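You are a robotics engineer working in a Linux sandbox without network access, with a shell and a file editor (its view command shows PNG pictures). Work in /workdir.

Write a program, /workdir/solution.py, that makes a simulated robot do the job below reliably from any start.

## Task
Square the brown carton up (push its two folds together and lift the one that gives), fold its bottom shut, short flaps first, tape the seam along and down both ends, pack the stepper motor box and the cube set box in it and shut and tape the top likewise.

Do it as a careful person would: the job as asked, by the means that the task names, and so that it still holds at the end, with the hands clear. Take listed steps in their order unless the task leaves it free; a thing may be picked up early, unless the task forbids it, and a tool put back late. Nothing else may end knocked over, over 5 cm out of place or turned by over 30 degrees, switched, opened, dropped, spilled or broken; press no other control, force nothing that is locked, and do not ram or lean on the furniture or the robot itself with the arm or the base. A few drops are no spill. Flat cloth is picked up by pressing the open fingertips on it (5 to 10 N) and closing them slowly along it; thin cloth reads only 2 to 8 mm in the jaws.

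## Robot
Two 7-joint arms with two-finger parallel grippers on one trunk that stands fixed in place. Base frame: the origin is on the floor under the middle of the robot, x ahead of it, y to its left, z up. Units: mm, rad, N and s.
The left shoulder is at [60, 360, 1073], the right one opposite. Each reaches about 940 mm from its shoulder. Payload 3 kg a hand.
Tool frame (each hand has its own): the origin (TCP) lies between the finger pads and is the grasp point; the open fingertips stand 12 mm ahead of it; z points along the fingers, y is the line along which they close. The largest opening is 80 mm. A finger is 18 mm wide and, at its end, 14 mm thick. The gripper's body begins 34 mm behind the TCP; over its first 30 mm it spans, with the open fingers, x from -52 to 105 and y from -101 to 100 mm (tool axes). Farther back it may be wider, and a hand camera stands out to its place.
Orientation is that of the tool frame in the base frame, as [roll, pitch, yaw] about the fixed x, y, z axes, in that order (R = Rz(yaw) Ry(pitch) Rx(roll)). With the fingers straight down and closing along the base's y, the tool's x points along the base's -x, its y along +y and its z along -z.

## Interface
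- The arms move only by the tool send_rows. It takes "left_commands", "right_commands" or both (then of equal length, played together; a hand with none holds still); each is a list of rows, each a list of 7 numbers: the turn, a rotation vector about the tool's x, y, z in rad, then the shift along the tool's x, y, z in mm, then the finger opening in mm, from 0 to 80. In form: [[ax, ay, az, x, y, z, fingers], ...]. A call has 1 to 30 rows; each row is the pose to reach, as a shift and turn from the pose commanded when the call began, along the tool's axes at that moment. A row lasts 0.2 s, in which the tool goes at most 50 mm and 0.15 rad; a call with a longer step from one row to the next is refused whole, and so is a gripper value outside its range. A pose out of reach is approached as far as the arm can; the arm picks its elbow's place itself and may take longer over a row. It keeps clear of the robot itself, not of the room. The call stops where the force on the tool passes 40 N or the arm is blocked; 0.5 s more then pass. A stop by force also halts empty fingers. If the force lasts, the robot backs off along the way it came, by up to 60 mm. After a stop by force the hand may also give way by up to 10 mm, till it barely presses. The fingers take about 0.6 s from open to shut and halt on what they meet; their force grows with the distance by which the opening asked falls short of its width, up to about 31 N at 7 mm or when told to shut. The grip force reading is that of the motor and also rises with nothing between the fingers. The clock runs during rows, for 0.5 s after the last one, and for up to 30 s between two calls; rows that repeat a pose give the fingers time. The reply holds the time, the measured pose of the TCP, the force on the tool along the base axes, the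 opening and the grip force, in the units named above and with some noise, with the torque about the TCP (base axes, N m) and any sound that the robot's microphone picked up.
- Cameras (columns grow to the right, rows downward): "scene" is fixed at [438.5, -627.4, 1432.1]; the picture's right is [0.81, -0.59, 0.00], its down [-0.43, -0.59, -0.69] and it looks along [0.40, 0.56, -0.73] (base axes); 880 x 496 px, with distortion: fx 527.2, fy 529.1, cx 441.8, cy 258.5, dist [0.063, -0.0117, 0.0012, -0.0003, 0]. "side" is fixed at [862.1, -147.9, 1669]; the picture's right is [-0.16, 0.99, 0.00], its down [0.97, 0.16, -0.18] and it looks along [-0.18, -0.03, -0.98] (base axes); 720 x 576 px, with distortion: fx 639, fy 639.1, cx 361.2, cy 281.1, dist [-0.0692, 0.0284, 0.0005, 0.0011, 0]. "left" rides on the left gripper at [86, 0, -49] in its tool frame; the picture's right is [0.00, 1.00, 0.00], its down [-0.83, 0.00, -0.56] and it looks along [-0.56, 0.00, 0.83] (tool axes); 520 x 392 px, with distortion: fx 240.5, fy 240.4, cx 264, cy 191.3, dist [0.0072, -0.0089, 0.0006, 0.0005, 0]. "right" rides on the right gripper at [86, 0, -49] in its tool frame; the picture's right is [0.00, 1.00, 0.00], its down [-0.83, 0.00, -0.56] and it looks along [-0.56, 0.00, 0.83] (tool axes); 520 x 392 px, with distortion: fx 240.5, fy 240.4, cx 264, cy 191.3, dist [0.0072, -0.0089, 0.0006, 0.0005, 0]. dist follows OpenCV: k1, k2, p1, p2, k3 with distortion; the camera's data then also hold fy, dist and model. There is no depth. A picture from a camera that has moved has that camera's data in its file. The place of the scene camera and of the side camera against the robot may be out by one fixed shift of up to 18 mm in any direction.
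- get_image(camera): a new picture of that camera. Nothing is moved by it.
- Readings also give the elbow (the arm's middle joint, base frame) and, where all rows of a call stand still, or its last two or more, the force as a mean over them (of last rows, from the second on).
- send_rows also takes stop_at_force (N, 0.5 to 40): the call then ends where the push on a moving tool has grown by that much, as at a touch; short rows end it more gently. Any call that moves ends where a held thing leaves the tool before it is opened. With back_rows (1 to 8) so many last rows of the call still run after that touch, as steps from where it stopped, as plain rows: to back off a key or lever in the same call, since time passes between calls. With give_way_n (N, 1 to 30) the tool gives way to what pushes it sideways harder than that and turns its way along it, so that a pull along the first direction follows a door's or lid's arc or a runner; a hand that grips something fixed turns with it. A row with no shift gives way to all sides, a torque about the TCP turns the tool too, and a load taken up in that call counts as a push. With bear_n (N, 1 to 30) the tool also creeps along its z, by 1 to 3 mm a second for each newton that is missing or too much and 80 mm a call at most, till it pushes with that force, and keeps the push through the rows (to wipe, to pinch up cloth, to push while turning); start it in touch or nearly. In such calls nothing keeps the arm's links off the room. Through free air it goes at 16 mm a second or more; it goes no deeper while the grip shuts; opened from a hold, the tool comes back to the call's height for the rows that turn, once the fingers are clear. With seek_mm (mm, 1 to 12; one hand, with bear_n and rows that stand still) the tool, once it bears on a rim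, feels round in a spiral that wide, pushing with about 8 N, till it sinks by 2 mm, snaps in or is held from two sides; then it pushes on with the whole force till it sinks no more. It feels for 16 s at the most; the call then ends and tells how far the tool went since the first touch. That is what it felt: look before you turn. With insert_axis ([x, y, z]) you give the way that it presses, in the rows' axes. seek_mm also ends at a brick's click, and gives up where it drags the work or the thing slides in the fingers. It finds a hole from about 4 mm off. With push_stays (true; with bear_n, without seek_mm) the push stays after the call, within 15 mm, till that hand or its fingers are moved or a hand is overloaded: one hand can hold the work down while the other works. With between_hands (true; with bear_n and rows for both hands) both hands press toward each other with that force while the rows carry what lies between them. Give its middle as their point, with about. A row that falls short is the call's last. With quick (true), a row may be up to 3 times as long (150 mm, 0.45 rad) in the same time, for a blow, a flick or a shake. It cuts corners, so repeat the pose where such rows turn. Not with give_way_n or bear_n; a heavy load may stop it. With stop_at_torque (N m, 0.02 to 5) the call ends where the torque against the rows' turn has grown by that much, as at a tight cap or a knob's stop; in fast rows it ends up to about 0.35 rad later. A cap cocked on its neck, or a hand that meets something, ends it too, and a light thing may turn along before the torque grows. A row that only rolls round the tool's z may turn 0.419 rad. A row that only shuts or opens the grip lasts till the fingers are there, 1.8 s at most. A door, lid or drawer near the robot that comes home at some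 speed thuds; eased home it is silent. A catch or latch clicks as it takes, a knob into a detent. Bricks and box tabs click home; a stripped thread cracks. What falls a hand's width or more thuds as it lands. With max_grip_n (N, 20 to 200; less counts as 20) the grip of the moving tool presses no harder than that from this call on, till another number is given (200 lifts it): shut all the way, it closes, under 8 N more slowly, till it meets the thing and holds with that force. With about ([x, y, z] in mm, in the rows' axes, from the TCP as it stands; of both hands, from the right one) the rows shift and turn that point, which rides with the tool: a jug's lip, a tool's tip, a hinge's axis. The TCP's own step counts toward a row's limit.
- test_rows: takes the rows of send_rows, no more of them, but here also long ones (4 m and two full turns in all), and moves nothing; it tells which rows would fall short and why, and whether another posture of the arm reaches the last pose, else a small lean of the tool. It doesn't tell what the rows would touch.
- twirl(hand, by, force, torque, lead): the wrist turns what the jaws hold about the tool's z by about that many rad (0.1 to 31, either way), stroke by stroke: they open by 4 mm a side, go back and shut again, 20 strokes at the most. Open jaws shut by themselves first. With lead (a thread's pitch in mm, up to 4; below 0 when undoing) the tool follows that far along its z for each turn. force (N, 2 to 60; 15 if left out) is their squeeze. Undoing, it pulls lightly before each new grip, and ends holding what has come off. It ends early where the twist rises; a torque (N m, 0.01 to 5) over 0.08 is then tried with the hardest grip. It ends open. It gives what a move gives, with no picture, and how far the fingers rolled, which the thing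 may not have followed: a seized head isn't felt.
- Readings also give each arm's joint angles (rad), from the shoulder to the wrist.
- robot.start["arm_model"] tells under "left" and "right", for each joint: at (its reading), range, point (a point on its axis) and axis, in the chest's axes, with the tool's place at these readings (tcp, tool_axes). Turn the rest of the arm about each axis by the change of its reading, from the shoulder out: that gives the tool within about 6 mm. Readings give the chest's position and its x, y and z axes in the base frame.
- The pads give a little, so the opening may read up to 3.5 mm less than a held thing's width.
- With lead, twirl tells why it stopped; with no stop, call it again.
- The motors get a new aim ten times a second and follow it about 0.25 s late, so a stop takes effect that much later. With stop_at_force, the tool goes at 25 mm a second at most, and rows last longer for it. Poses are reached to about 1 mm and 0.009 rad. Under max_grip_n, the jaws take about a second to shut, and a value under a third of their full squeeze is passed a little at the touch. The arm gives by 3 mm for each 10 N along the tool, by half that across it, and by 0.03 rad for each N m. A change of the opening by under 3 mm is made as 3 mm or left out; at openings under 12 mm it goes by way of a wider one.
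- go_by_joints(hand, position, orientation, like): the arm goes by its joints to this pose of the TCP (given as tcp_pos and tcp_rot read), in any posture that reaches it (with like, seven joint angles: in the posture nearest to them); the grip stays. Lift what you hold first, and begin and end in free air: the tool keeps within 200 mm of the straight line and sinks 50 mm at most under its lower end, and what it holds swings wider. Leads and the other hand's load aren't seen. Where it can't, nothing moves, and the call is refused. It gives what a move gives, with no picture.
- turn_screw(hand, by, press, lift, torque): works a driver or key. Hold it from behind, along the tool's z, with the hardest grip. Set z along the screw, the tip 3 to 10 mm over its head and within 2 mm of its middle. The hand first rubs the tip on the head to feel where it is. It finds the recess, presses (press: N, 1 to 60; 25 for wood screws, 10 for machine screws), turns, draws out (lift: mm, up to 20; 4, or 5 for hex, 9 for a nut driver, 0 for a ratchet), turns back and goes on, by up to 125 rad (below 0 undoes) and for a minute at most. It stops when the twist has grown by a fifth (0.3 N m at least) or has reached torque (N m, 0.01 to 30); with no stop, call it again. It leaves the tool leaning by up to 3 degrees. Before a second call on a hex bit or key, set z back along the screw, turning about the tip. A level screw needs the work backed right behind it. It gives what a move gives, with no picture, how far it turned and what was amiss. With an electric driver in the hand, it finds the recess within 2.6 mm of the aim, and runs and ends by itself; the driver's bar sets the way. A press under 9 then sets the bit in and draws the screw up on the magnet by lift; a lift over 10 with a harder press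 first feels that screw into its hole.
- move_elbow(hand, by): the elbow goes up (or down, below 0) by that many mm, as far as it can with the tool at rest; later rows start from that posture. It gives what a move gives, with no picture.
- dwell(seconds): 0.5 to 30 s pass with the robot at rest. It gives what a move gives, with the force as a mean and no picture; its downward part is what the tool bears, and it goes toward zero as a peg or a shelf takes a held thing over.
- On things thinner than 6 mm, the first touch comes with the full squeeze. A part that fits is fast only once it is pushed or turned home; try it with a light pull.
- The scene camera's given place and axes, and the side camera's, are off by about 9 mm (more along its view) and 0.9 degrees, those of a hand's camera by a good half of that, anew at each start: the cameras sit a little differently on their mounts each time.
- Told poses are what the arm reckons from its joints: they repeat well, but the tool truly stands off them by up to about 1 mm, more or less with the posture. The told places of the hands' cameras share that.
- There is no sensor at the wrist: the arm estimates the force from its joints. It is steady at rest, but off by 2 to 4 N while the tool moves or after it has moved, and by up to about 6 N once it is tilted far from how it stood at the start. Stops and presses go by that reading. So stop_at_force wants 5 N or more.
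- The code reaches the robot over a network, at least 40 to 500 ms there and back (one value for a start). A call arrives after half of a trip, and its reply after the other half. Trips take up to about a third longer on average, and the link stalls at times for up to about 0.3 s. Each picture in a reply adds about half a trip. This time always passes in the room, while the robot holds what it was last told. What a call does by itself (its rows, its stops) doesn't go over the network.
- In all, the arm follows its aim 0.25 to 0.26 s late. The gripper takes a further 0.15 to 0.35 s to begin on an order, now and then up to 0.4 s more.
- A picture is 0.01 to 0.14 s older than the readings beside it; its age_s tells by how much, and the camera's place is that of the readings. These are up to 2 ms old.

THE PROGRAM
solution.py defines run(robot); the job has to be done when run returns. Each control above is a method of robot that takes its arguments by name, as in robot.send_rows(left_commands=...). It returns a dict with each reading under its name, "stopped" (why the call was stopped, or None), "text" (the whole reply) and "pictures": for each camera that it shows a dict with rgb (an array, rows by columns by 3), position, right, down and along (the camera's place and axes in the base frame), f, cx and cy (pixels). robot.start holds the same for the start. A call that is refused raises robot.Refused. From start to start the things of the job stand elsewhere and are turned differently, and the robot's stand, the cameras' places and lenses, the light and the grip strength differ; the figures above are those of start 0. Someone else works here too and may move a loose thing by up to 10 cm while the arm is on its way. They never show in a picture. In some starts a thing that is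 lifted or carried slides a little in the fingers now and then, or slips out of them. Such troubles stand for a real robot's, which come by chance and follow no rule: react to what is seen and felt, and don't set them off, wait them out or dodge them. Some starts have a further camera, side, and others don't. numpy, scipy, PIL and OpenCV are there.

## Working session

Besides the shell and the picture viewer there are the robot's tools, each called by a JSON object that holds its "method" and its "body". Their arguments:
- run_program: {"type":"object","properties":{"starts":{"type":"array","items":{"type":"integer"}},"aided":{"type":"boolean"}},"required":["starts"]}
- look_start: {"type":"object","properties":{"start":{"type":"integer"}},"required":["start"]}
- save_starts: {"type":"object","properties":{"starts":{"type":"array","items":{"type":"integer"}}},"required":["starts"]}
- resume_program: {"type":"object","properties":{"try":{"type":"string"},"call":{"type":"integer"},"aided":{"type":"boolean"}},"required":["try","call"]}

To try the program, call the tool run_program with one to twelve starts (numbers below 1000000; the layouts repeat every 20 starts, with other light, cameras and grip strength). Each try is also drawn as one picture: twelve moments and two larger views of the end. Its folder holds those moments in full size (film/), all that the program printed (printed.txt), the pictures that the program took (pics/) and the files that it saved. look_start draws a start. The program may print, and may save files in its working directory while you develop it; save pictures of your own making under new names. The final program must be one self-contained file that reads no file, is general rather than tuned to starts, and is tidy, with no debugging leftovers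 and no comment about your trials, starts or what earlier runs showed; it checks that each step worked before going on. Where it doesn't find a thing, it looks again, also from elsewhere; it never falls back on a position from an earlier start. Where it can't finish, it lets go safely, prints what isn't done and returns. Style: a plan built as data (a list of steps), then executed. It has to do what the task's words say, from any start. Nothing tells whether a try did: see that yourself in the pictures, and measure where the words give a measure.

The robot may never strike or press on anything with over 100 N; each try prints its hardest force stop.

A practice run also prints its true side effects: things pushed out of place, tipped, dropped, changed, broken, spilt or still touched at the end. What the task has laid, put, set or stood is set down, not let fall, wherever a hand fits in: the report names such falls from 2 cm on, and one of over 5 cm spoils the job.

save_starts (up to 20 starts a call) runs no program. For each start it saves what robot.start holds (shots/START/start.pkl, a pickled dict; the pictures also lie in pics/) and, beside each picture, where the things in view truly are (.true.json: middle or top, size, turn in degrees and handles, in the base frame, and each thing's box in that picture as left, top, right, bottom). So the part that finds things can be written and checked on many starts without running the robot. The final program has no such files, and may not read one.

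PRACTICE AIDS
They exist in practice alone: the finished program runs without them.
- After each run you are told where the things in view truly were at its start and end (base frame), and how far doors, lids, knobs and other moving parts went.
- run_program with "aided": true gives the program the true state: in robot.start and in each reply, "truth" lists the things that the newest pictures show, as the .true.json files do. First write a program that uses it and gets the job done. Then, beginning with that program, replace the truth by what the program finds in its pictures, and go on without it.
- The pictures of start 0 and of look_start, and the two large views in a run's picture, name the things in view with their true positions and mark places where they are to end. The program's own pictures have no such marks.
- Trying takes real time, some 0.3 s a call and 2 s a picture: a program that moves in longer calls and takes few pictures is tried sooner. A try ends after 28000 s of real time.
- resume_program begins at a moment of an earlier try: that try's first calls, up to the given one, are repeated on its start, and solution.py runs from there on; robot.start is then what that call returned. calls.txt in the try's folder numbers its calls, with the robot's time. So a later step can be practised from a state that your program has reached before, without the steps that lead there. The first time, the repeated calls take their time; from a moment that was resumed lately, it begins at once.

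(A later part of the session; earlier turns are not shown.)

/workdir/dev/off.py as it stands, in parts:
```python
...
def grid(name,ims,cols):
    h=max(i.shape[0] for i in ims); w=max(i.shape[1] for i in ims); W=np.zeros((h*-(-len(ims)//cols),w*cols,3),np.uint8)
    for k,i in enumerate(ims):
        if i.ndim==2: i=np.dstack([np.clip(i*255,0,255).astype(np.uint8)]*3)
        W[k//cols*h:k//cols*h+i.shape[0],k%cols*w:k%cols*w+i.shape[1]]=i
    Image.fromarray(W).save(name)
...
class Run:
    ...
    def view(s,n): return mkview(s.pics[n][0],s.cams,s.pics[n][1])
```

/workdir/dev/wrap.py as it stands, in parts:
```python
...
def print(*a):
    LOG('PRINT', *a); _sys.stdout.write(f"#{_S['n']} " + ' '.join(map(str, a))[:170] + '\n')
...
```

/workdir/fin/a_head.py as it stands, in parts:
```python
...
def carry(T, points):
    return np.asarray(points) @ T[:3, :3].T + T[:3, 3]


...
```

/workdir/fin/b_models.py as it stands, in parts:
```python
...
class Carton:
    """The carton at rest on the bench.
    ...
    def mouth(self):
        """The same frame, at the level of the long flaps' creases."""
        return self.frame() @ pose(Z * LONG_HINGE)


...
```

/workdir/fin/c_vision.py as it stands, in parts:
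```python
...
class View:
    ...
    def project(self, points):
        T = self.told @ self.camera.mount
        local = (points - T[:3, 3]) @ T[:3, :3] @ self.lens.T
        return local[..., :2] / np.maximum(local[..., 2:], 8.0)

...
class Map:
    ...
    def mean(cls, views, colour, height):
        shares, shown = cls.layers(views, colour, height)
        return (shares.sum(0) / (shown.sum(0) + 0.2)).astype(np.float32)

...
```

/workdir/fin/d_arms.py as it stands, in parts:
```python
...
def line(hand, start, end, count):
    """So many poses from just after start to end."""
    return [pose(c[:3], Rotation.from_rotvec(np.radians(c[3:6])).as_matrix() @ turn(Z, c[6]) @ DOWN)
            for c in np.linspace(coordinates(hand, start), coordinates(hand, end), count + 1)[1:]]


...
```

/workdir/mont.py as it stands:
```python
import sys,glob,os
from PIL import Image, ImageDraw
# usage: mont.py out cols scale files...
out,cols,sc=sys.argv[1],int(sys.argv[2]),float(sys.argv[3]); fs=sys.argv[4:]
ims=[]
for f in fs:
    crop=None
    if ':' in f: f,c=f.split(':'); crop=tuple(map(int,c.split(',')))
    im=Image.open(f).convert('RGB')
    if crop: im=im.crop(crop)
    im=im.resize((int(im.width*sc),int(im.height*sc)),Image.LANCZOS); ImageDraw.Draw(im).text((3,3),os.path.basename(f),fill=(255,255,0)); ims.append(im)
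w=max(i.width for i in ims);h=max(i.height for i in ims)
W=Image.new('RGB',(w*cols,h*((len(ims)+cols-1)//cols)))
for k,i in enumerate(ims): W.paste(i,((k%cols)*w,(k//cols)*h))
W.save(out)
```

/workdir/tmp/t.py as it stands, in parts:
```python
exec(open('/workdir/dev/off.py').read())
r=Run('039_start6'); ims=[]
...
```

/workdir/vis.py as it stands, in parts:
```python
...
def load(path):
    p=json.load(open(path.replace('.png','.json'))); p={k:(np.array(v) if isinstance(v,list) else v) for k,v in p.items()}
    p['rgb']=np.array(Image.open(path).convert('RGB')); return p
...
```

```bash
cd /workdir && cat dev/layouts.json | head -c 6000; echo; cat dev/dry2.py
```

```text
{"0": {"C": [774.0, -180.0, -122.0], "S": [830.0, -15.0, 98.0], "Q": [712.0, 58.0, 45.0], "G": [845.0, -625.0, -9.0], "xe": 582, "yL": 290}, "1": {"C": [758.0, -189.0, -104.0], "S": [805.0, -9.0, 178.0], "Q": [835.0, 150.0, 9.0], "G": [760.0, -540.0, 9.0], "xe": 515, "yL": 370}, "2": {"C": [746.0, -30.0, 93.0], "S": [495.0, 16.0, 171.0], "Q": [430.0, 235.0, -102.0], "G": [330.0, -850.0, 39.0], "xe": 330.0, "yL": 430.0}, "3": {"C": [709.0, -204.0, -66.0], "S": [837.0, 6.0, -178.0], "Q": [739.0, -8.0, -96.0], "G": [790.0, -570.0, 15.0], "xe": 550.0, "yL": 330.0}, "4": {"C": [761.0, -119.0, -106.0], "S": [909.0, 163.0, 34.0], "Q": [679.0, 76.0, -87.0], "G": [820.0, -440.0, 3.0], "xe": 600.0, "yL": 405.0}, "5": {"C": [723.0, -180.0, -98.0], "S": [770.0, -10.0, 113.0], "Q": [680.0, 98.0, 0.0], "G": [835.0, -645.0, -6.0], "xe": 570, "yL": 275}, "6": {"C": [767.0, -137.0, -105.0], "S": [932.0, 153.0, 69.0], "Q": [739.0, 56.0, 32.0], "G": [805.0, -585.0, 3.0], "xe": 595.0, "yL": 350.0}, "7": {"C": [757.0, -136.0, -91.0], "S": [874.0, 112.0, 76.0], "Q": [721.0, 61.0, 60.0], "G": [835.0, -545.0, 12.0], "xe":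 605.0, "yL": 365.0}, "8": {"C": [721, -157, 119], "S": [889.0, 99.0, 68.0], "Q": [817.0, 210.0, -45.0], "G": [770.0, -500.0, 15.0], "xe": 550.0, "yL": 385.0}, "9": {"C": [684.0, -207.0, -76.0], "S": [628.0, -1.0, 151.0], "Q": [816.0, 277.0, -24.0], "G": [815.0, -500.0, 3.0], "xe": 535.0, "yL": 395.0}, "10": {"C": [744.0, -113.0, -119.0], "S": [759.0, 201.0, 37.0], "Q": [782.0, 96.0, 37.0], "G": [815.0, -535.0, 9.0], "xe": 540.0, "yL": 335.0}, "11": {"C": [728.0, -37.0, -101.0], "S": [777.0, 125.0, 148.0], "Q": [738.0, 232.0, -112.0], "G": [750.0, -430.0, 3.0], "xe": 520.0, "yL": 275.0}, "12": {"C": [686.0, -72.0, -63.0], "S": [896.0, -38.0, -93.0], "Q": [822.0, 106.0, 92.0], "G": [810.0, -520.0, 0.0], "xe": 540, "yL": 280}, "13": {"C": [782.0, -232.0, -112.0], "S": [784.0, 151.0, 9.0], "Q": [754.0, 25.0, -82.0], "G": [770.0, -630.0, 0.0], "xe": 540, "yL": 275}, "14": {"C": [755.0, -320.0, -83.0], "S": [873.0, -94.0, -151.0], "Q": [748.0, -68.0, 29.0], "G": [840.0, -665.0, -9.0], "xe": 555.0, "yL": 285.0}, "15": {"C": [693.0, -51.0, -97.0], "S": [727.0, 267.0, -92.0], "Q": [880.0, 78.0, 52.0], "G": [855.0, -495.0, 3.0], "xe": 540.0, "yL": 405.0}, "16": {"C": [710.0, -251.0, -114.0], "S": [708.0, 118.0, 153.0], "Q": [814.0, -73.0, 6.0], "G": [815.0, -680.0, 3.0], "xe": 550.0, "yL": 290.0}, "17": {"C": [668.0, -116.0, -62.0], "S": [823.0, 44.0, -159.0], "Q": [776.0, 192.0, 139.0], "G": [810.0, -585.0, -12.0], "xe": 550.0, "yL": 350.0}, "18": {"C": [707.0, -183.0, -89.0], "S": [700.0, -24.0, -25.0], "Q": [859.0, 204.0, -65.0], "G": [850.0, -570.0, 0.0], "xe": 545, "yL": 350}, "19": {"C": [746.0, -254.0, -89.0], "S": [733.0, -12.0, 77.0], "Q": [632.0, 69.0, 104.0], "G": [745.0, -590.0, 3.0], "xe": 545.0, "yL": 375.0}}
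"""kinematic dry run of the final program with oracle perception: dry2.py start..."""
import sys,os,glob,json,copy
args=[a for a in sys.argv[1:] if a!='-v']; VERB='-v' in sys.argv
src=open('/workdir/dry.py').read().split("if __name__")[0]; D={}; exec(src,D); import numpy as np, pickle
LAY=json.load(open('/workdir/dev/layouts.json'))
class Fake(D['Fake']):
    def rep(s):
        r=super().rep(); r['time']=s.n
        return r
    def send_rows(s,**k):
        k.pop('stop_at_force',None); f=sys._getframe(1); names=[]
        while f: names.append(f.f_code.co_name); f=f.f_back
        import io,contextlib; b=io.StringIO()
        with contextlib.redirect_stdout(b): r=super().send_rows(**k)
        if b.getvalue(): print(' '.join(n for n in names[1:5] if n not in('move','carry_out','run','<module>','follow')),b.getvalue()[:210].rstrip())
        for h in D['HANDS']:
            if r[h+'_opening']==0: r[h+'_opening']=s.width(names)
        if 'slide_flat_carton' in names and r['right_tcp_pos'][2]<758: r['right_contact_force']=[0,0,14]
        if 'roll_carton' in names and np.linalg.norm(np.subtract(r['left_tcp_pos'],r['right_tcp_pos']))<185: r['left_contact_force']=[0,20,0]
        if 'feel_bench' in names:
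            for h in D['HANDS']: r[h+'_tcp_pos'][2]=max(r[h+'_tcp_pos'][2],752)
        if 'run_tape' in names: r['text']='heard: snap'
        return r
    def width(s,names): return 3 if 'stand' in names else 21.8 if 'tape' in names or 'take_gun' in names else s.w
    def test_rows(s,**k):
        q=dict(s.q); n=len(next(iter(k.values()))); cur=dict(s.T)
        for i in range(n):
            for h in D['HANDS']:
                if h+'_commands' not in k: continue
                r=k[h+'_commands'][i]; T=s.T[h]@D['pose'](r[3:6],D['Rot'].from_rotvec(r[:3]).as_matrix())
                for t in (.33,.67,1): q[h],ok=D['ARM'][h].solve(D['blend'](cur[h],T,t),q[h],pull=.3)
                cur[h]=T
                if not ok: return {'text':'no'}
            if D['armgap'](q['left'],q['right'])[0]<15: return {'text':'no'}
        return {'text':'every row is in reach'}
    def go_by_joints(s,**k): return super().go_by_joints(**k)
for k in args:
    print('=== layout',k); g={}; exec(''.join(open(f).read() for f in sorted(glob.glob('/workdir/fin/*.py'))),g); L=LAY[k]
    f=Fake(pickle.load(open(f'/workdir/shots/{k}/start.pkl','rb')),VERB); f.w=52; J={}
    class V:
        def __init__(s,*a): s.camera=None
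    g['View']=V; g['bench_tint']=lambda *a:0
    c=np.array(L['C'][:2])+70*g['heading'](L['C'][2])[:2]; flat=g['Carton'](740.,*c,L['C'][2])
    g['find_flat_carton']=lambda *a:flat; g['calibrate']=lambda *a:flat; g['bench_edges']=lambda *a:(L['xe'],L['yL'])
    g['find_carton']=lambda v,e:e; g['tape_shown']=lambda *a:[1,1,1]; g['find_held_gun']=lambda v,grip:grip
    def fb(name,v,level,where):
        job=J['job']
        return job.boxes.get(name) or g['Box'](740.,*L['S' if 'step' in name else 'Q'],g['BOX_SIZE'][name])
    g['find_box']=fb; g['refit_box']=lambda n,b,v:(b,1); g['find_gun']=lambda *a:g['pose']([*L['G'][:2],769],g['turn'](g['Z'],L['G'][2]))
    tb=g['take_box']
    def take_box(job,hand,name,grip): f.w=np.abs(grip[:3,1])@job.boxes[name].size; print('   take',name,hand,np.round(g['coordinates'](hand,job.boxes[name].frame()@grip))); return tb(job,hand,name,grip)
    g['take_box']=take_box
    J0=g['Job']; g['Job']=lambda r:J.setdefault('job',J0(r))
    g['PLAN']=g['PLAN'][:int(os.environ.get('LAST',99))+1]
    g['run'](f); print('calls',f.n)
```

```bash
cd /workdir && grep -n "STEP" runs/039_start6/log.txt; sed -n '/STEP 8/,/STEP 9/p' runs/039_start6/log.txt | cut -c1-230
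```

```text
1:#185 STEP 8 tape the bottom
53:#231 STEP 9 turn the carton over
80:#257 STEP 10 spread the long top flaps
88:#264 STEP 11 pack the stepper motor box
110:#286 STEP 12 pack the cube set box
133:#308 STEP 13 fold the short top flaps
155:#329 STEP 14 fold the long top flaps
174:#347 STEP 15 tape the top
#185 STEP 8 tape the bottom
#186 400s  travel tape l[624,-42,992] e[0.3,0.2,0.7] F[-1,0,-0] o46.0 r[500,-359,1080] e[0.5,0.6,0.5] F[1,1,1] o80.0 T[0.21,0.14,-0.06] 
#187 403s  tape l[624,-42,930] e[0.4,-0.2,3.8] F[0,1,8] o45.8 T[0.16,0.29,0.07] 
#188 405s  tape l[624,-42,919] e[0.3,-0.5,5.9] F[-1,2,11] o45.0 
#189 409s  travel take_gun tape l[624,-42,919] e[0.4,-0.2,5.8] F[-0,0,10] o45.2 r[751,-609,880] e[-0.4,0.5,0.6] F[1,-0,-0] o60.0 
#190 pic right take_gun tape C[694,-60,856] y165.0 t90 w88 b(89,93,90,-) S[795,298,765] y0.0 Q[645,297,755] y0.0 G[794,-586,769] y10.0
#190 = find_gun T[794.4,-585.9,768.9] y10.1 z0.0 0.2s
#191 410s  take_gun tape l[624,-42,919] e[0.4,-0.2,5.8] F[-1,1,11] o45.5 r[752,-610,815] e[-0.1,0.4,0.7] F[1,0,-0] o60.0 
#192 413s  take_gun tape l[624,-42,919] e[0.4,-0.2,5.8] F[-1,1,11] o45.5 r[753,-610,770] e[0.5,0.4,1.2] F[0,-0,0] o60.0 
#193 416s  jaws take_gun tape l[624,-42,919] e[0.4,-0.2,5.8] F[-1,1,11] o45.5 r[752,-610,770] e[0.1,0.5,1] F[-0,-1,-0] o22.0 
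#194 pic right take_gun tape C[694,-60,856] y165.0 t90 w88 b(89,93,90,-) S[795,298,765] y0.0 Q[645,297,755] y0.0 G[793,-585,769] y10.0
#194 = find_held_gun None 0.0s
#195 423s  tape l[625,-42,919] e[0.6,-0.2,5.7] F[-0,0,9] o45.5 r[718,-332,1134] e[0.3,1.3,1.1] F[2,-0,-5] o22.0 T[0.39,0.35,0.21] 
#196 425s  tape l[625,-42,919] e[0.6,-0.2,5.7] F[-1,1,10] o45.5 r[732,-278,1160] e[0.6,0.1,0.3] F[4,-1,-6] o22.0 T[0.27,0.18,0.47] 
#197 428s  run_tape tape l[625,-42,919] e[0.6,-0.2,5.7] F[0,1,10] o45.5 r[856,-103,1120] e[-0.1,1,0.6] F[4,-1,-6] o22.0 T[0.33,0.17,0.46] 
#198 pic right run_tape tape C[694,-60,856] y165.0 t90 w88 b(90,93,90,95) S[795,298,765] y0.0 Q[645,297,755] y0.0 G[873,-108,1075] y-19.0 t90
#198 = find_held_gun T[-46,-17,0] y180.0 z-10.0 0.0s
#199 430s  roll run_tape tape l[625,-42,919] e[0.6,-0.2,5.7] F[0,2,10] o45.5 r[856,-103,1038] e[0.1,1.3,0.5] F[3,1,-8] o22.0 T[0.43,0.12,0.35] 
#200 432s  roll meet run_tape tape l[625,-42,919] e[0.6,-0.2,5.7] F[0,1,10] o45.5 r[845,-101,1037] e[0.3,0.4,-0] F[4,2,-6] o22.0 T[0.35,0.44,0.4] 
#201 434s  roll meet run_tape tape l[625,-42,919] e[0.6,-0.2,5.7] F[0,1,10] o45.5 r[838,-98,1037] e[0.4,0.9,0.1] F[4,1,-6] o22.0 T[0.25,0.24,0.45] 
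#202 435s  roll meet run_tape tape l[624,-42,919] e[0.3,-0.2,5.7] F[-1,2,10] o45.5 r[834,-98,1038] e[0.4,-0,0.2] F[5,-1,-6] o22.0 T[0.16,-0.17,0.28] 
#203 440s  roll run_tape tape l[624,-42,919] e[0,-0.3,5.6] F[-3,2,10] o45.5 r[822,-94,1104] e[-0.2,1.2,0.1] F[4,1,-6] o22.0 T[0.25,0.2,0.18] heard: rip 
#204 442s  roll meet run_tape tape l[624,-42,919] e[0,-0.3,5.6] F[-3,2,10] o45.5 r[802,-89,1113] e[0,0.6,0.2] F[4,1,-6] o22.0 T[0.25,0.33,0.44] 
#205 444s  roll meet run_tape tape l[624,-42,919] e[0.1,-0.4,5.6] F[-3,2,10] o45.5 r[802,-89,1107] e[-0.3,1,0.7] F[4,-0,-6] o22.0 T[0.25,0.19,0.34] 
#206 445s  roll meet run_tape tape l[624,-42,918] e[0.1,-0.4,4.8] F[-2,2,9] o45.5 r[802,-89,1104] e[-0.2,0.2,2.2] F[4,0,0] o22.0 T[0.31,0.34,0.28] heard: rip 
#207 451s  roll run_tape tape l[624,-42,918] e[0.1,-0.3,4.7] F[-2,2,9] o45.8 r[704,-63,1105] e[0.4,0,4.1] F[6,2,5] o22.0 T[0.38,0,0.45] heard: rip, rip, rip 
#208 453s  run_tape tape l[618,-29,958] e[0.9,0.3,1] F[-0,0,1] o46.0 r[704,-63,1105] e[0.5,0.1,4.1] F[6,1,5] o22.0 T[0.38,0.03,0.53] 
#209 459s  run_tape tape l[709,-3,926] e[0.4,0.2,1.3] F[1,1,1] o80.0 T[0.21,0.07,-0.29] r[704,-63,1105] e[0.4,0.5,4.1] F[4,0,6] o22.0 T[0.15,0.17,0.51] 
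#210 461s  run_tape tape l[709,-3,918] e[0.2,0.6,9.5] F[-3,3,17] o80.0 T[-0.04,0.34,-0.04] r[704,-63,1105] e[0,0.5,4] F[5,1,5] o22.0 T[0.07,0.06,0.5] 
#211 468s  roll run_tape tape l[709,-3,918] e[0.3,0.4,9.5] F[-3,3,17] o80.0 T[-0.04,0.35,-0.06] r[575,-28,1110] e[-0.1,0,0.4] F[4,-1,-7] o22.0 T[0.25,0.3,0.39] heard: rip, rip, rip 
#212 475s  roll run_tape tape l[709,-3,918] e[0.5,0.5,9.5] F[-3,3,17] o80.0 T[0,0.4,-0.07] r[390,21,956] e[-0.5,0.1,0.3] F[4,0,-7] o22.0 T[0.48,0.34,0.37] 
#213 476s  roll meet run_tape tape l[709,-3,918] e[0.5,0.5,9.5] F[-3,3,17] o80.0 T[0,0.39,-0.09] r[394,20,937] e[-0.4,-0.1,0.7] F[4,0,-7] o22.0 T[0.44,0.28,0.33] 
#214 478s  roll meet run_tape tape l[709,-3,918] e[0.5,0.5,9.5] F[-3,3,17] o80.0 T[0,0.4,-0.08] r[401,19,936] e[-0.2,0.3,0.5] F[4,1,-9] o22.0 T[0.51,0.26,0.28] 
#215 479s  roll meet run_tape tape l[710,-3,918] e[0.9,0.3,9.6] F[-2,2,17] o80.0 T[0,0.37,-0.08] r[403,19,935] e[-2.4,1.4,-0.5] F[1,2,-8] o22.0 T[0.51,0.47,0.25] heard: rip 
#216 483s  roll run_tape tape l[710,-3,919] e[1.6,0.5,9.9] F[1,1,17] o80.0 T[-0.01,0.37,0.01] r[404,18,892] e[-2.5,1,0.1] F[-1,2,-7] o22.0 T[0.39,0.55,0.21] heard: rip, rip 
#217 486s  roll run_tape tape l[710,-3,919] e[1.7,0.6,9.8] F[0,2,17] o80.0 T[-0.01,0.36,0.03] r[455,4,988] e[-0.2,0.5,0.7] F[3,1,-8] o22.0 T[0.53,0.61,0.29] 
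#218 489s  roll run_tape tape l[710,-3,919] e[1.7,0.6,9.8] F[1,2,17] o80.0 T[-0.01,0.36,0.01] r[506,-9,1026] e[-1.5,1.5,1.2] F[-1,2,-7] o22.2 T[0.51,0.78,0.07] heard: snap 
#219 491s  roll run_tape tape l[710,-3,919] e[1.7,0.8,9.8] F[1,2,17] o80.0 T[-0.04,0.35,0.01] r[471,-0,1025] e[-0.2,0.4,0.7] F[5,0,-7] o22.2 T[0.24,0.31,0.49] 
#220 pic right run_tape tape C[695.5,-59,856] y166.0 t90 w87 b(90,93,90,-) S[795,298,765] y0.0 Q[645,297,755] y0.0 G[510,-9,997] y-15.0 t90
#220 = find_held_gun None 0.0s
#221 496s  run_tape tape l[747,134,1028] e[0.9,0.8,0.8] F[-0,2,1] o80.0 T[0.04,0.18,-0.2] r[584,-238,1162] e[0.3,0.3,-0.3] F[3,1,-7] o22.0 T[0.4,0.35,0.28] 
#222 503s  put_gun_back tape r[650,-610,1000] e[0.5,0.7,-0] F[0,0,-6] o22.0 T[-0.05,0.34,-0.07] 
#223 505s  put_gun_back tape r[752,-609,785] e[0.3,1.3,0.7] F[1,-0,-5] o22.0 T[-0.03,0.46,0.06] 
#224 508s  put_gun_back tape r[753,-610,770] e[0.6,0.6,1.1] F[1,2,-4] o22.0 
#225 510s  jaws put_gun_back tape r[753,-610,770] e[0.5,0.6,0.3] F[1,2,-0] o60.0 
#226 511s  put_gun_back tape r[753,-610,879] e[0.5,0.9,0.3] F[0,-0,-1] o60.0 
#228 513s  travel look see_carton tape l[746,134,1028] e[0.8,0.5,0.8] F[0,1,1] o80.0 T[0.12,0.07,-0.21] r[753,-610,937] e[0.5,0.8,0.6] F[2,0,-1] o60.0 T[-0.1,0.39,0.04] 
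#229 518s  travel look see_carton tape l[612,38,1042] e[0.6,0.2,0.5] F[-1,0,2] o80.0 r[758,-171,1042] e[0.3,0.4,0.2] F[-0,-0,-0] o80.0 
#230 pic left look see_carton tape C[696,-51,856] y166.0 t90 w87 b(90,93,90,95) S[795,298,765] y0.0 Q[645,297,755] y0.0
#231 pic right look see_carton tape C[696,-51,856] y166.0 t90 w87 b(90,93,90,95) S[795,298,765] y0.0 Q[645,297,755] y0.0
#231 = find_carton C[695.7,-51.1] y-13.7 w88.3 f[84,91,84,90] r0 p0 b739.9 0.3s
#231 = tape_shown (0.80 1.00 1.00) 0.0s
#231 STEP 9 turn the carton over
```

```bash
cd /workdir && sed -n '/STEP 13/,$p' runs/039_start6/log.txt | cut -c1-230; python -c "
import json
for f in ['scene']:
    import glob
    for p in glob.glob('shots/2/pics/*scene*.true.json'):
        for t in json.load(open(p))['things'] if isinstance(json.load(open(p)),dict) else json.load(open(p)):
            if 'flap' not in t['name']: print({k:t[k] for k in t if k in ('name','centre','top','size','yaw')})
"
```

```text
#308 STEP 13 fold the short top flaps
#309 695s  travel come_over fold_short_flaps l[562,-36,930] e[0.4,-0.4,0.8] F[0,1,1] o0.0 r[797,-100,934] e[0.3,0.5,0.5] F[1,1,-2] o0.0 
#310 701s  trace fold_short_flaps l[611,-50,842] e[0.6,-0.9,4.6] F[1,0,7] o0.0 r[749,-86,839] e[1.7,0.3,4.3] F[3,-0,6] o0.0 
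#311 712s dwel wait fold_short_flaps l[611,-50,841] e[0.4,-0.8,3.6] F[0,0,6] o0.0 r[749,-86,839] e[1.6,0.4,4.1] F[4,-0,6] o0.0 
#312 714s  trace fold_short_flaps l[597,-45,860] e[0.4,-0,0.5] F[-1,0,0] o0.0 r[765,-90,865] e[0.4,1.1,0.8] F[0,0,0] o0.0 
#314 716s  travel look see_carton fold_short_flaps l[597,-45,931] e[0.4,-0,0.7] F[0,2,1] o0.0 T[-0.17,-0.04,-0.39] r[765,-90,928] e[0.2,0.9,0.5] F[0,0,1] o0.0 
#315 718s  travel look see_carton fold_short_flaps l[599,30,1039] e[-0.2,0.1,1.1] F[-1,0,1] o79.5 r[746,-179,1038] e[0.3,0.9,0.1] F[0,1,1] o80.0 
#316 pic left look see_carton fold_short_flaps C[685.5,-64,787] y-15.0 t90 w87 b(90,90,90,90) t(-40,59,-33,59) S[645,-59,772] y-15.0 Q[722,-83,762] y-14.0
#317 pic right look see_carton fold_short_flaps C[685.5,-64,787] y-15.0 t90 w87 b(90,90,90,90) t(-40,59,-33,59) S[645,-59,772] y-15.0 Q[722,-83,762] y-14.0
#317 = find_carton None 0.3s
#319 722s  travel look see_carton fold_short_flaps l[624,88,1084] e[-0.6,0.5,0.4] F[-1,0,2] o79.5 r[653,-232,1084] e[0.4,0.4,-0.1] F[1,1,0] o80.0 
#320 pic left look see_carton fold_short_flaps C[685.5,-64,787] y-15.0 t90 w87 b(90,90,90,90) t(-40,59,-33,59) S[645,-59,772] y-15.0 Q[722,-83,762] y-14.0
#321 pic right look see_carton fold_short_flaps C[685.5,-64,787] y-15.0 t90 w87 b(90,90,90,90) t(-40,59,-33,59) S[645,-59,772] y-15.0 Q[722,-83,762] y-14.0
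#321 = find_carton None 0.3s
#323 727s  travel look see_carton fold_short_flaps l[548,9,1115] e[0.2,0.9,1] F[-1,4,1] o79.5 T[-0.22,0.06,-0.28] r[564,-169,1114] e[0.3,-1,0.1] F[1,-2,-0] o80.0 
#324 pic left look see_carton fold_short_flaps C[685.5,-64,787] y-15.0 t90 w87 b(90,90,90,90) t(-40,59,-33,59) S[645,-59,772] y-15.0 Q[722,-83,762] y-14.0
#325 pic right look see_carton fold_short_flaps C[685.5,-64,787] y-15.0 t90 w87 b(90,90,90,90) t(-40,59,-33,59) S[645,-59,772] y-15.0 Q[722,-83,762] y-14.0
#325 = find_carton None 0.3s
#327 731s  travel look see_carton fold_short_flaps l[549,201,1140] e[-0.6,0.7,1] F[-0,1,1] o79.5 r[552,-350,1138] e[0.6,0.9,0.8] F[2,2,1] o80.0 
#328 pic left look see_carton fold_short_flaps C[685.5,-64,787] y-15.0 t90 w87 t(-40,59,-33,59) S[645,-59,772] y-15.0 Q[722,-83,762] y-14.0
#329 pic right look see_carton fold_short_flaps C[685.5,-64,787] y-15.0 t90 w87 t(-40,59,-33,59) S[645,-59,772] y-15.0 Q[722,-83,762] y-14.0
#329 = find_carton C[684.4,-63.8] y-14.6 w91.6 f[-40,63,-32,58] r0 p0 b739.9 0.3s
#329 STEP 14 fold the long top flaps
#330 734s  travel rest fold_long_flaps r[500,-359,1080] e[0.1,0.9,0.3] F[0,0,1] o80.0 
#331 738s  travel come_over fold_long_flaps l[698,-13,936] e[0,0.4,0.7] F[-1,1,1] o79.5 
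#332 743s  trace fold_long_flaps l[698,-14,819] e[0.8,-0.4,6.1] F[1,-0,12] o79.5 T[0.22,0.19,-0.08] 
#333 746s  travel come_over press_long_flaps fold_l l[698,-14,818] e[1,-0.4,5.6] F[-2,1,12] o79.5 T[0.23,0.33,-0.03] r[649,-200,917] e[0.2,0.9,0.5] F[1,0,-1] o50.0 
#334 753s  trace press_long_flaps fold_long_flaps l[699,-14,818] e[1.1,-0.4,5.6] F[-1,1,12] o79.5 T[0.24,0.33,-0.04] r[672,-112,872] e[0.9,1.2,3.9] F[1,-2,5] o50.0 T[0.28,-0.02,0.04] 
#335 756s  trace press_long_flaps fold_long_flaps l[698,-14,818] e[1,-0.5,5.6] F[-0,0,11] o79.2 T[0.24,0.31,-0.03] r[674,-105,848] e[1.6,4.1,10.8] F[4,4,21] o49.8 T[0.4,0.38,0.26] 
#336 759s  trace fold_long_flaps l[697,-13,916] e[-0.5,0.7,1.2] F[-0,0,1] o79.5 r[674,-105,849] e[1.6,4,11.2] F[3,3,22] o49.8 T[0.41,0.38,0.26] 
#337 760s  travel come_over press_long_flaps fold_l l[697,-12,927] e[-0.1,1,1.1] F[0,-1,1] o79.5 r[674,-105,849] e[1.6,4,11.2] F[3,4,22] o49.8 T[0.4,0.4,0.28] 
#338 762s  travel come_over press_long_flaps fold_l l[720,74,917] e[-0.3,0.4,0.6] F[0,-0,1] o50.5 r[674,-105,849] e[1.6,4,11.2] F[1,2,22] o49.8 T[0.36,0.38,0.3] 
#339 769s  trace press_long_flaps fold_long_flaps l[697,-14,873] e[-0,-0.1,5.4] F[2,0,6] o50.0 T[0.08,0.27,0.04] r[674,-106,849] e[1.6,3.9,11.2] F[2,2,22] o50.0 T[0.37,0.39,0.34] 
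#340 771s  trace press_long_flaps fold_long_flaps l[695,-22,849] e[-0.9,-3.7,11.4] F[-3,-2,21] o50.5 T[-0.14,0.24,0.03] r[674,-105,849] e[1.6,4,11.2] F[3,2,21] o49.8 T[0.36,0.38,0.32] 
#341 787s dwel wait fold_long_flaps l[695,-22,849] e[-0.8,-3.6,11.3] F[-3,-2,21] o50.5 T[-0.13,0.23,0.05] r[674,-105,849] e[1.7,4.1,11.2] F[3,2,21] o50.0 T[0.38,0.39,0.29] 
#342 790s  trace fold_long_flaps l[702,3,888] e[0.1,0.6,1.1] F[-0,-1,1] o50.5 T[0.22,-0.23,0] r[668,-130,888] e[0.7,0.7,0.6] F[1,-1,-0] o50.0 
#344 791s  travel look see_carton fold_long_flaps l[702,3,916] e[0.1,0.3,0.8] F[-1,2,1] o50.5 T[-0.18,-0.12,-0.14] r[668,-130,916] e[0.8,0.5,0.4] F[1,-1,-0] o50.0 T[0.3,0.05,0.01] 
#345 794s  travel look see_carton fold_long_flaps l[602,35,1032] e[0.1,0.5,1] F[-0,-1,1] o80.0 r[749,-173,1031] e[0.6,1.6,0.2] F[1,-0,0] o80.0 T[0,0.32,0.1] 
#346 pic left look see_carton fold_long_flaps C[685.5,-64,787] y-15.0 t90 w87 b(90,90,90,90) t(53,89,53,89) S[645,-59,772] y-15.0 Q[722,-83,762] y-14.0
#347 pic right look see_carton fold_long_flaps C[685.5,-64,787] y-15.0 t90 w87 b(90,90,90,90) t(53,89,53,89) S[645,-59,772] y-15.0 Q[722,-83,762] y-14.0
#347 = find_carton C[685.1,-64.4] y-14.9 w92.7 f[52,92,53,92] r0 p0 b739.9 0.3s
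#347 STEP 15 tape the top
#348 800s  travel tape l[616,-46,924] e[-0.1,-0.2,1.1] F[-0,1,1] o46.0 r[500,-359,1080] e[0.4,0.8,0.3] F[-1,0,-0] o80.0 
#349 803s  tape l[616,-47,861] e[0.6,-0.7,3.8] F[-1,1,7] o45.8 
#350 805s  tape l[616,-47,850] e[0.3,-1,5.4] F[-1,2,10] o45.0 
#351 808s  travel take_gun tape l[616,-47,850] e[0.2,-0.9,5.1] F[-1,1,9] o45.5 r[752,-610,879] e[0.4,1.2,0.1] F[-0,-0,0] o60.0 
#352 pic right take_gun tape C[685.5,-64,787] y-15.0 t90 w87 b(90,90,90,90) t(90,90,90,90) S[645,-59,772] y-15.0 Q[722,-83,762] y-14.0 G[795,-586,769] y10.0
#352 = find_gun T[795.2,-585.4,768.9] y10.2 z0.0 0.2s
#353 810s  take_gun tape l[616,-47,850] e[0.2,-0.9,5] F[-1,1,9] o45.5 r[754,-609,815] e[1.1,1.3,0.7] F[0,-1,0] o60.0 
#354 813s  take_gun tape l[616,-47,850] e[0.2,-0.9,5.1] F[-1,2,10] o45.5 r[754,-610,770] e[0.6,0.7,0.8] F[0,-1,0] o60.0 
#355 815s  jaws take_gun tape l[616,-47,850] e[0.2,-0.9,5.1] F[-1,2,10] o45.5 r[754,-610,770] e[0.7,0.8,1.1] F[2,0,-0] o22.0 T[0.21,-0.04,-0.21] 
#356 pic right take_gun tape C[685.5,-64,787] y-15.0 t90 w87 b(90,90,90,90) t(90,90,90,90) S[645,-59,772] y-15.0 Q[722,-83,762] y-14.0 G[794,-585,769] y10.0
#356 = find_held_gun None 0.0s
#357 823s  tape l[616,-47,850] e[0.2,-0.9,5.1] F[-1,2,9] o45.5 r[712,-335,1076] e[0.7,1.6,0.4] F[4,-2,-7] o22.0 T[0.61,0.28,0.42] 
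#358 824s  tape l[616,-47,850] e[0.2,-0.9,5.1] F[-1,1,9] o45.8 r[725,-280,1091] e[0.8,1.4,0.2] F[4,-1,-7] o22.0 T[0.52,0.19,0.72] 
#359 828s  run_tape tape l[616,-47,850] e[0.2,-0.9,5] F[-2,2,10] o45.8 r[849,-107,1051] e[0.5,0.2,0.8] F[5,0,-7] o22.0 T[0.34,0.29,0.62] 
#360 pic right run_tape tape C[685.5,-64,787] y-15.0 t90 w87 b(90,90,90,90) t(90,90,90,90) S[645,-59,772] y-15.0 Q[722,-83,762] y-14.0 G[866,-111,1007] y-33.0 t90
#360 = find_held_gun T[-49.7,-17,1.7] y180.0 z-11.7 0.0s
#361 830s  roll run_tape tape l[616,-47,850] e[0.2,-0.9,5.1] F[-1,2,10] o45.8 r[849,-107,969] e[0.5,0.5,0.7] F[4,-1,-7] o22.0 T[0.43,0.21,0.54] 
#362 832s  roll meet run_tape tape l[616,-47,850] e[0.2,-0.9,5.1] F[-1,2,10] o45.8 r[837,-104,968] e[0.3,0.4,0.1] F[4,0,-8] o22.0 T[0.45,0.28,0.37] 
#363 834s  roll meet run_tape tape l[616,-47,850] e[0.2,-0.9,5.1] F[-1,2,10] o45.8 r[830,-103,969] e[0.4,0.1,0.5] F[3,1,-8] o22.0 T[0.58,0.08,0.37] 
#364 835s  roll meet run_tape tape l[616,-47,850] e[0.2,-0.9,5] F[-1,2,10] o45.8 r[826,-102,969] e[0.6,0.1,0.6] F[6,-0,-6] o22.0 T[0.34,-0.2,0.27] 
#365 841s  roll run_tape tape l[616,-47,850] e[0.1,-0.9,5] F[-1,2,10] o45.8 r[815,-98,1035] e[0.4,0.2,0.4] F[4,-1,-6] o22.0 T[0.47,0.11,0.54] heard: rip, snap, rip, rip 
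#366 843s  roll meet run_tape tape l[616,-47,850] e[0.1,-0.9,5] F[-2,2,10] o45.8 r[794,-92,1045] e[0.6,1.2,0.7] F[3,-1,-7] o22.0 T[0.57,0.12,0.41] 
#367 845s  roll meet run_tape tape l[616,-47,850] e[0.1,-0.9,5] F[-1,2,10] o45.8 r[794,-92,1037] e[0.3,1.5,-0] F[4,-0,-6] o22.0 T[0.23,0.13,0.5] 
#368 846s  roll meet run_tape tape l[616,-47,850] e[0.1,-0.9,4.9] F[-1,1,9] o45.8 r[794,-92,1035] e[0.3,0.8,1.8] F[4,-1,0] o22.0 T[0.16,0.23,0.44] heard: rip 
#369 848s  roll meet run_tape tape l[616,-47,849] e[0.3,-0.9,4.7] F[-0,1,8] o45.8 r[794,-92,1035] e[0.1,0.8,5.4] F[4,-1,7] o22.0 T[0.18,0.18,0.43] 
#370 854s  roll run_tape tape l[616,-47,849] e[0.3,-0.9,4.7] F[-1,1,8] o45.8 r[696,-66,1035] e[0.8,0.7,4.6] F[7,-1,8] o22.0 T[0.21,-0.2,0.51] heard: rip, rip, rip 
#371 856s  run_tape tape l[609,-33,889] e[0.4,0.8,1] F[-1,0,1] o46.0 r[696,-66,1035] e[0.8,0.8,4.6] F[6,-2,9] o22.0 T[0.2,-0.12,0.47] 
#372 861s  run_tape tape l[701,-7,857] e[0.7,0.6,0.7] F[-0,2,1] o80.0 T[-0.2,-0.04,-0.15] r[696,-66,1035] e[0.9,0.8,4.6] F[5,-1,9] o22.0 T[0.3,-0.07,0.43] heard: rip 
#373 864s  run_tape tape l[700,-7,849] e[-0.2,0.2,9.3] F[-5,4,20] o80.0 T[-0.21,0.2,-0.24] r[696,-66,1035] e[0.5,0.9,4.6] F[5,-1,8] o22.0 T[0.27,-0.14,0.43] 
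#374 870s  roll run_tape tape l[700,-7,849] e[-0.1,0.2,9.3] F[-5,4,20] o80.0 T[-0.21,0.2,-0.21] r[566,-32,1042] e[0.1,0.9,0.6] F[5,0,-8] o22.0 T[0.6,0.12,0.52] heard: rip, rip, rip 
#375 878s  roll run_tape tape l[700,-7,849] e[0.1,0.1,9.3] F[-5,4,20] o80.0 T[-0.21,0.18,-0.24] r[382,17,887] e[-0.2,0.9,0.7] F[5,0,-8] o22.0 T[0.54,0.18,0.55] 
#376 880s  roll meet run_tape tape l[700,-7,849] e[0.1,0.1,9.3] F[-5,4,20] o80.0 T[-0.22,0.19,-0.21] r[386,16,868] e[-0.2,0.5,0.5] F[4,0,-8] o22.0 T[0.57,0.19,0.39] 
#377 881s  roll meet run_tape tape l[700,-7,849] e[0.2,0.1,9.3] F[-5,4,20] o80.0 T[-0.22,0.2,-0.21] r[393,14,868] e[0.1,1,0.7] F[3,-0,-8] o22.0 T[0.41,0.17,0.46] 
#378 883s  roll meet run_tape tape l[700,-7,849] e[0.2,0.1,9.3] F[-4,4,20] o80.0 T[-0.22,0.2,-0.24] r[394,13,867] e[-2.2,1,0.2] F[-0,1,-8] o22.0 T[0.58,0.37,0.46] heard: rip 
#379 886s  roll run_tape tape l[701,-7,849] e[1,0.1,9.2] F[-1,2,19] o80.0 T[-0.19,0.29,-0.14] r[395,14,823] e[-3,1.9,0.1] F[-2,2,-7] o22.0 T[0.49,0.39,0.54] heard: rip, rip, snap, rip 
#380 890s  roll run_tape tape l[701,-7,849] e[1.1,0.1,9.2] F[-2,3,19] o80.0 T[-0.2,0.27,-0.1] r[446,-1,918] e[-0.4,0.4,-0] F[1,0,-7] o22.0 T[0.51,0.71,0.28] heard: rip 
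#381 893s  roll run_tape tape l[701,-7,849] e[1.1,0.1,9.2] F[-1,2,19] o80.0 T[-0.19,0.28,-0.13] r[498,-14,956] e[-0.8,1.1,0.1] F[-1,1,-7] o22.2 T[0.54,0.78,0.32] heard: snap 
#382 895s  roll run_tape tape l[701,-7,849] e[1.2,0.1,9.2] F[-2,2,20] o80.0 T[-0.19,0.28,-0.14] r[462,-4,956] e[0,0.8,0.6] F[4,-0,-7] o22.2 T[0.46,0.25,0.37] 
#383 pic right run_tape tape C[686.5,-64.5,787] y-15.0 t90 w87 b(90,90,90,90) t(90,90,90,90) S[646,-60,772] y-15.0 Q[723,-83,762] y-14.0 G[501,-14,929] y-14.0 t90
#383 = find_held_gun None 0.0s
#384 899s  run_tape tape l[736,130,958] e[-0.1,0.1,0.4] F[-0,1,0] o80.0 T[-0.13,-0.13,-0.46] r[577,-242,1094] e[0.5,0.6,0.3] F[4,1,-8] o22.0 T[0.52,0.19,0.36] 
#385 906s  put_gun_back tape r[651,-610,1000] e[0.9,0.2,-0.2] F[2,-0,-5] o22.0 T[-0.1,0.52,0.04] 
#386 909s  put_gun_back tape r[754,-609,784] e[1.4,1.5,0.2] F[1,-2,-6] o22.0 T[0.16,0.34,-0.09] 
#387 911s  put_gun_back tape r[754,-609,770] e[1.1,0.9,1] F[2,-0,-4] o22.0 
#388 913s  jaws put_gun_back tape r[754,-609,770] e[1.1,0.9,1] F[2,-0,-1] o60.0 
#389 915s  put_gun_back tape r[753,-609,879] e[0.2,1.2,0.3] F[1,0,-2] o60.0 T[0.19,0.19,-0.03] 
#391 919s  travel look see_carton tape l[603,34,1008] e[0.6,0,0.4] F[-1,-0,2] o80.0 r[749,-174,1008] e[0.3,1.5,0] F[-0,0,-0] o80.0 
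#392 pic left look see_carton tape C[687,-57.5,787] y-15.0 t90 w87 b(90,90,90,-) t(90,90,90,-) S[647,-53,772] y-15.0 Q[724,-76,762] y-14.0
#393 pic right look see_carton tape C[687,-57.5,787] y-15.0 t90 w87 b(90,90,90,-) t(90,90,90,90) S[647,-53,772] y-15.0 Q[724,-76,762] y-14.0
#393 = find_carton C[686.9,-57.6] y-14.8 w93.1 f[85,90,85,93] r0 p0 b739.9 0.3s
#393 = tape_shown (1.00 1.00 1.00) 0.0s
#394 925s  travel rest l[499,360,1081] e[-0.6,0.5,1] F[-1,0,1] o80.0 r[500,-360,1080] e[0.5,0.4,0.4] F[1,-1,-0] o80.0 
#394 PRINT The carton is packed, shut and taped.
{'name': 'brown carton', 'centre': [746.0, -30.0, 742.0], 'size': [200.0, 91.0, 4.0], 'yaw': 93.0}
{'name': 'stepper motor box', 'centre': [495.0, 16.0, 765.0], 'size': [70.0, 50.0, 50.0], 'yaw': 171.0}
{'name': 'brown carton inside', 'top': [786.0, -28.0, 813.0], 'size': [188.0, 128.0], 'yaw': 93.0}
{'name': 'cube set box', 'centre': [430.0, 235.0, 755.0], 'size': [80.0, 55.0, 30.0], 'yaw': -102.0}
{'name': 'carton leaflet', 'centre': [772.0, 395.0, 873.0], 'size': [420.0, 193.0, 265.0], 'yaw': 1.0}
{'name': 'brown carton back wall', 'centre': [740.0, 110.0, 751.0]}
{'name': 'brown carton left wall', 'centre': [747.0, -60.0, 748.0]}
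```

```bash
cd /workdir && ls shots/2/pics shots/15/pics; python mont.py tmp/m.png 2 0.9 shots/2/pics/000_scene.png shots/15/pics/000_scene.png shots/2/pics/000_left.png shots/2/pics/000_right.png; cat shots/2/pics/000_scene.json; grep -l "tape gun" shots/2/pics/*.true.json
```

```text
shots/15/pics:
000_left.json
000_left.png
000_left.true.json
000_right.json
000_right.png
000_right.true.json
000_scene.json
000_scene.png
000_scene.true.json
000_side.json
000_side.png
000_side.true.json

shots/2/pics:
000_left.json
000_left.png
000_left.true.json
000_right.json
000_right.png
000_right.true.json
000_scene.json
000_scene.png
000_scene.true.json
000_side.json
000_side.png
000_side.true.json
{"position": [92.5, -166.1, 1503.7], "right": [0.3147, -0.9492, 0.0], "down": [-0.6708, -0.2224, -0.7075], "along": [0.6715, 0.2227, -0.7067], "f": 677.9, "cx": 441.8, "cy": 258.5, "fy": 680.3, "dist": [0.063, -0.0117, 0.0012, -0.0003, 0], "model": "radial", "age_s": 0.086}
```

View /workdir/tmp/m.png

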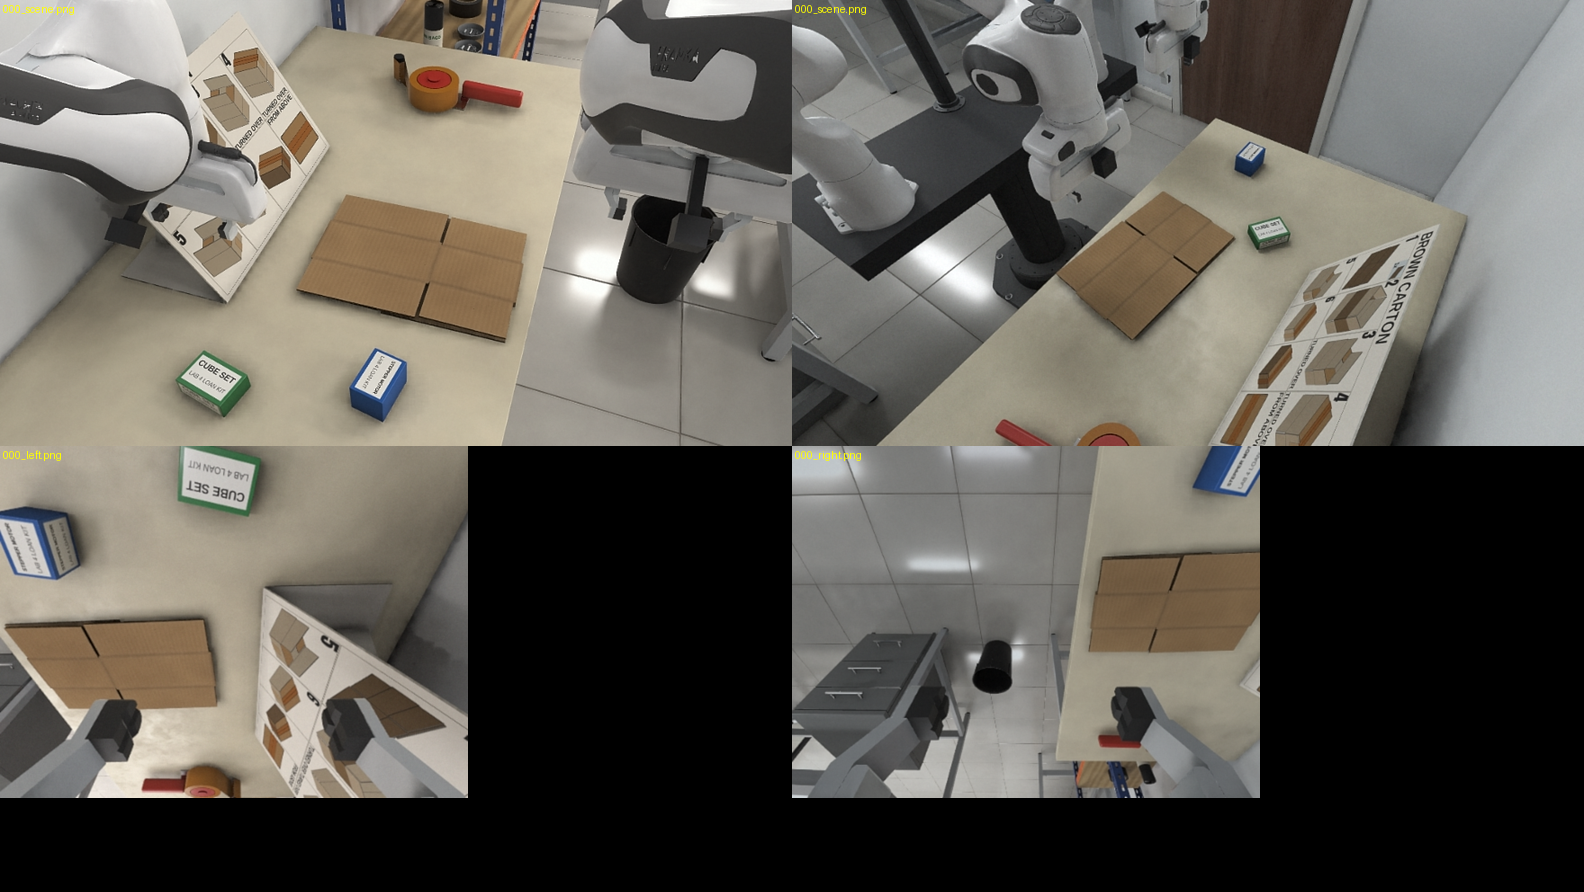

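```bash
cd /workdir && cat > tmp/t1.py <<'E'
exec(open('/workdir/dev/off.py').read())
r=Run('039_start6')
ims=[]
def wall(v,c,sgn):
    m=c.mouth(); ys=np.arange(-70,70,.33); zs=np.arange(10,-100,-.33)
    P=np.stack(np.broadcast_arrays(np.full((len(zs),1),103.3*sgn),ys[None],zs[:,None]),-1)
    px=v.project(carry(m,P)); im=cv2.remap(v.rgb,px[...,0].astype('f4'),px[...,1].astype('f4'),cv2.INTER_CUBIC)
    im=np.clip((im.astype(float)-im.mean())*2.2+128,0,255).astype('u1')
    for z in range(0,-100,-10): cv2.line(im,(0,int((10-z)*3)),(25,int((10-z)*3)),(255,255,0),1); cv2.putText(im,str(z),(28,int((10-z)*3)+4),0,.4,(255,255,0))
    return im
c1=Carton(739.9,695.7,-51.1,-13.7,88.3,(90,)*4,0,0,0); c2=Carton(739.9,686.9,-57.6,-14.8,90,(90,)*4,90,0,0)
ims=[wall(r.view(230),c1,-1),wall(r.view(231),c1,1),wall(r.view(392),c2,-1),wall(r.view(393),c2,1)]
grid('/workdir/tmp/m.png',ims,4)
E
python tmp/t1.py
```

```text
(no output)
```

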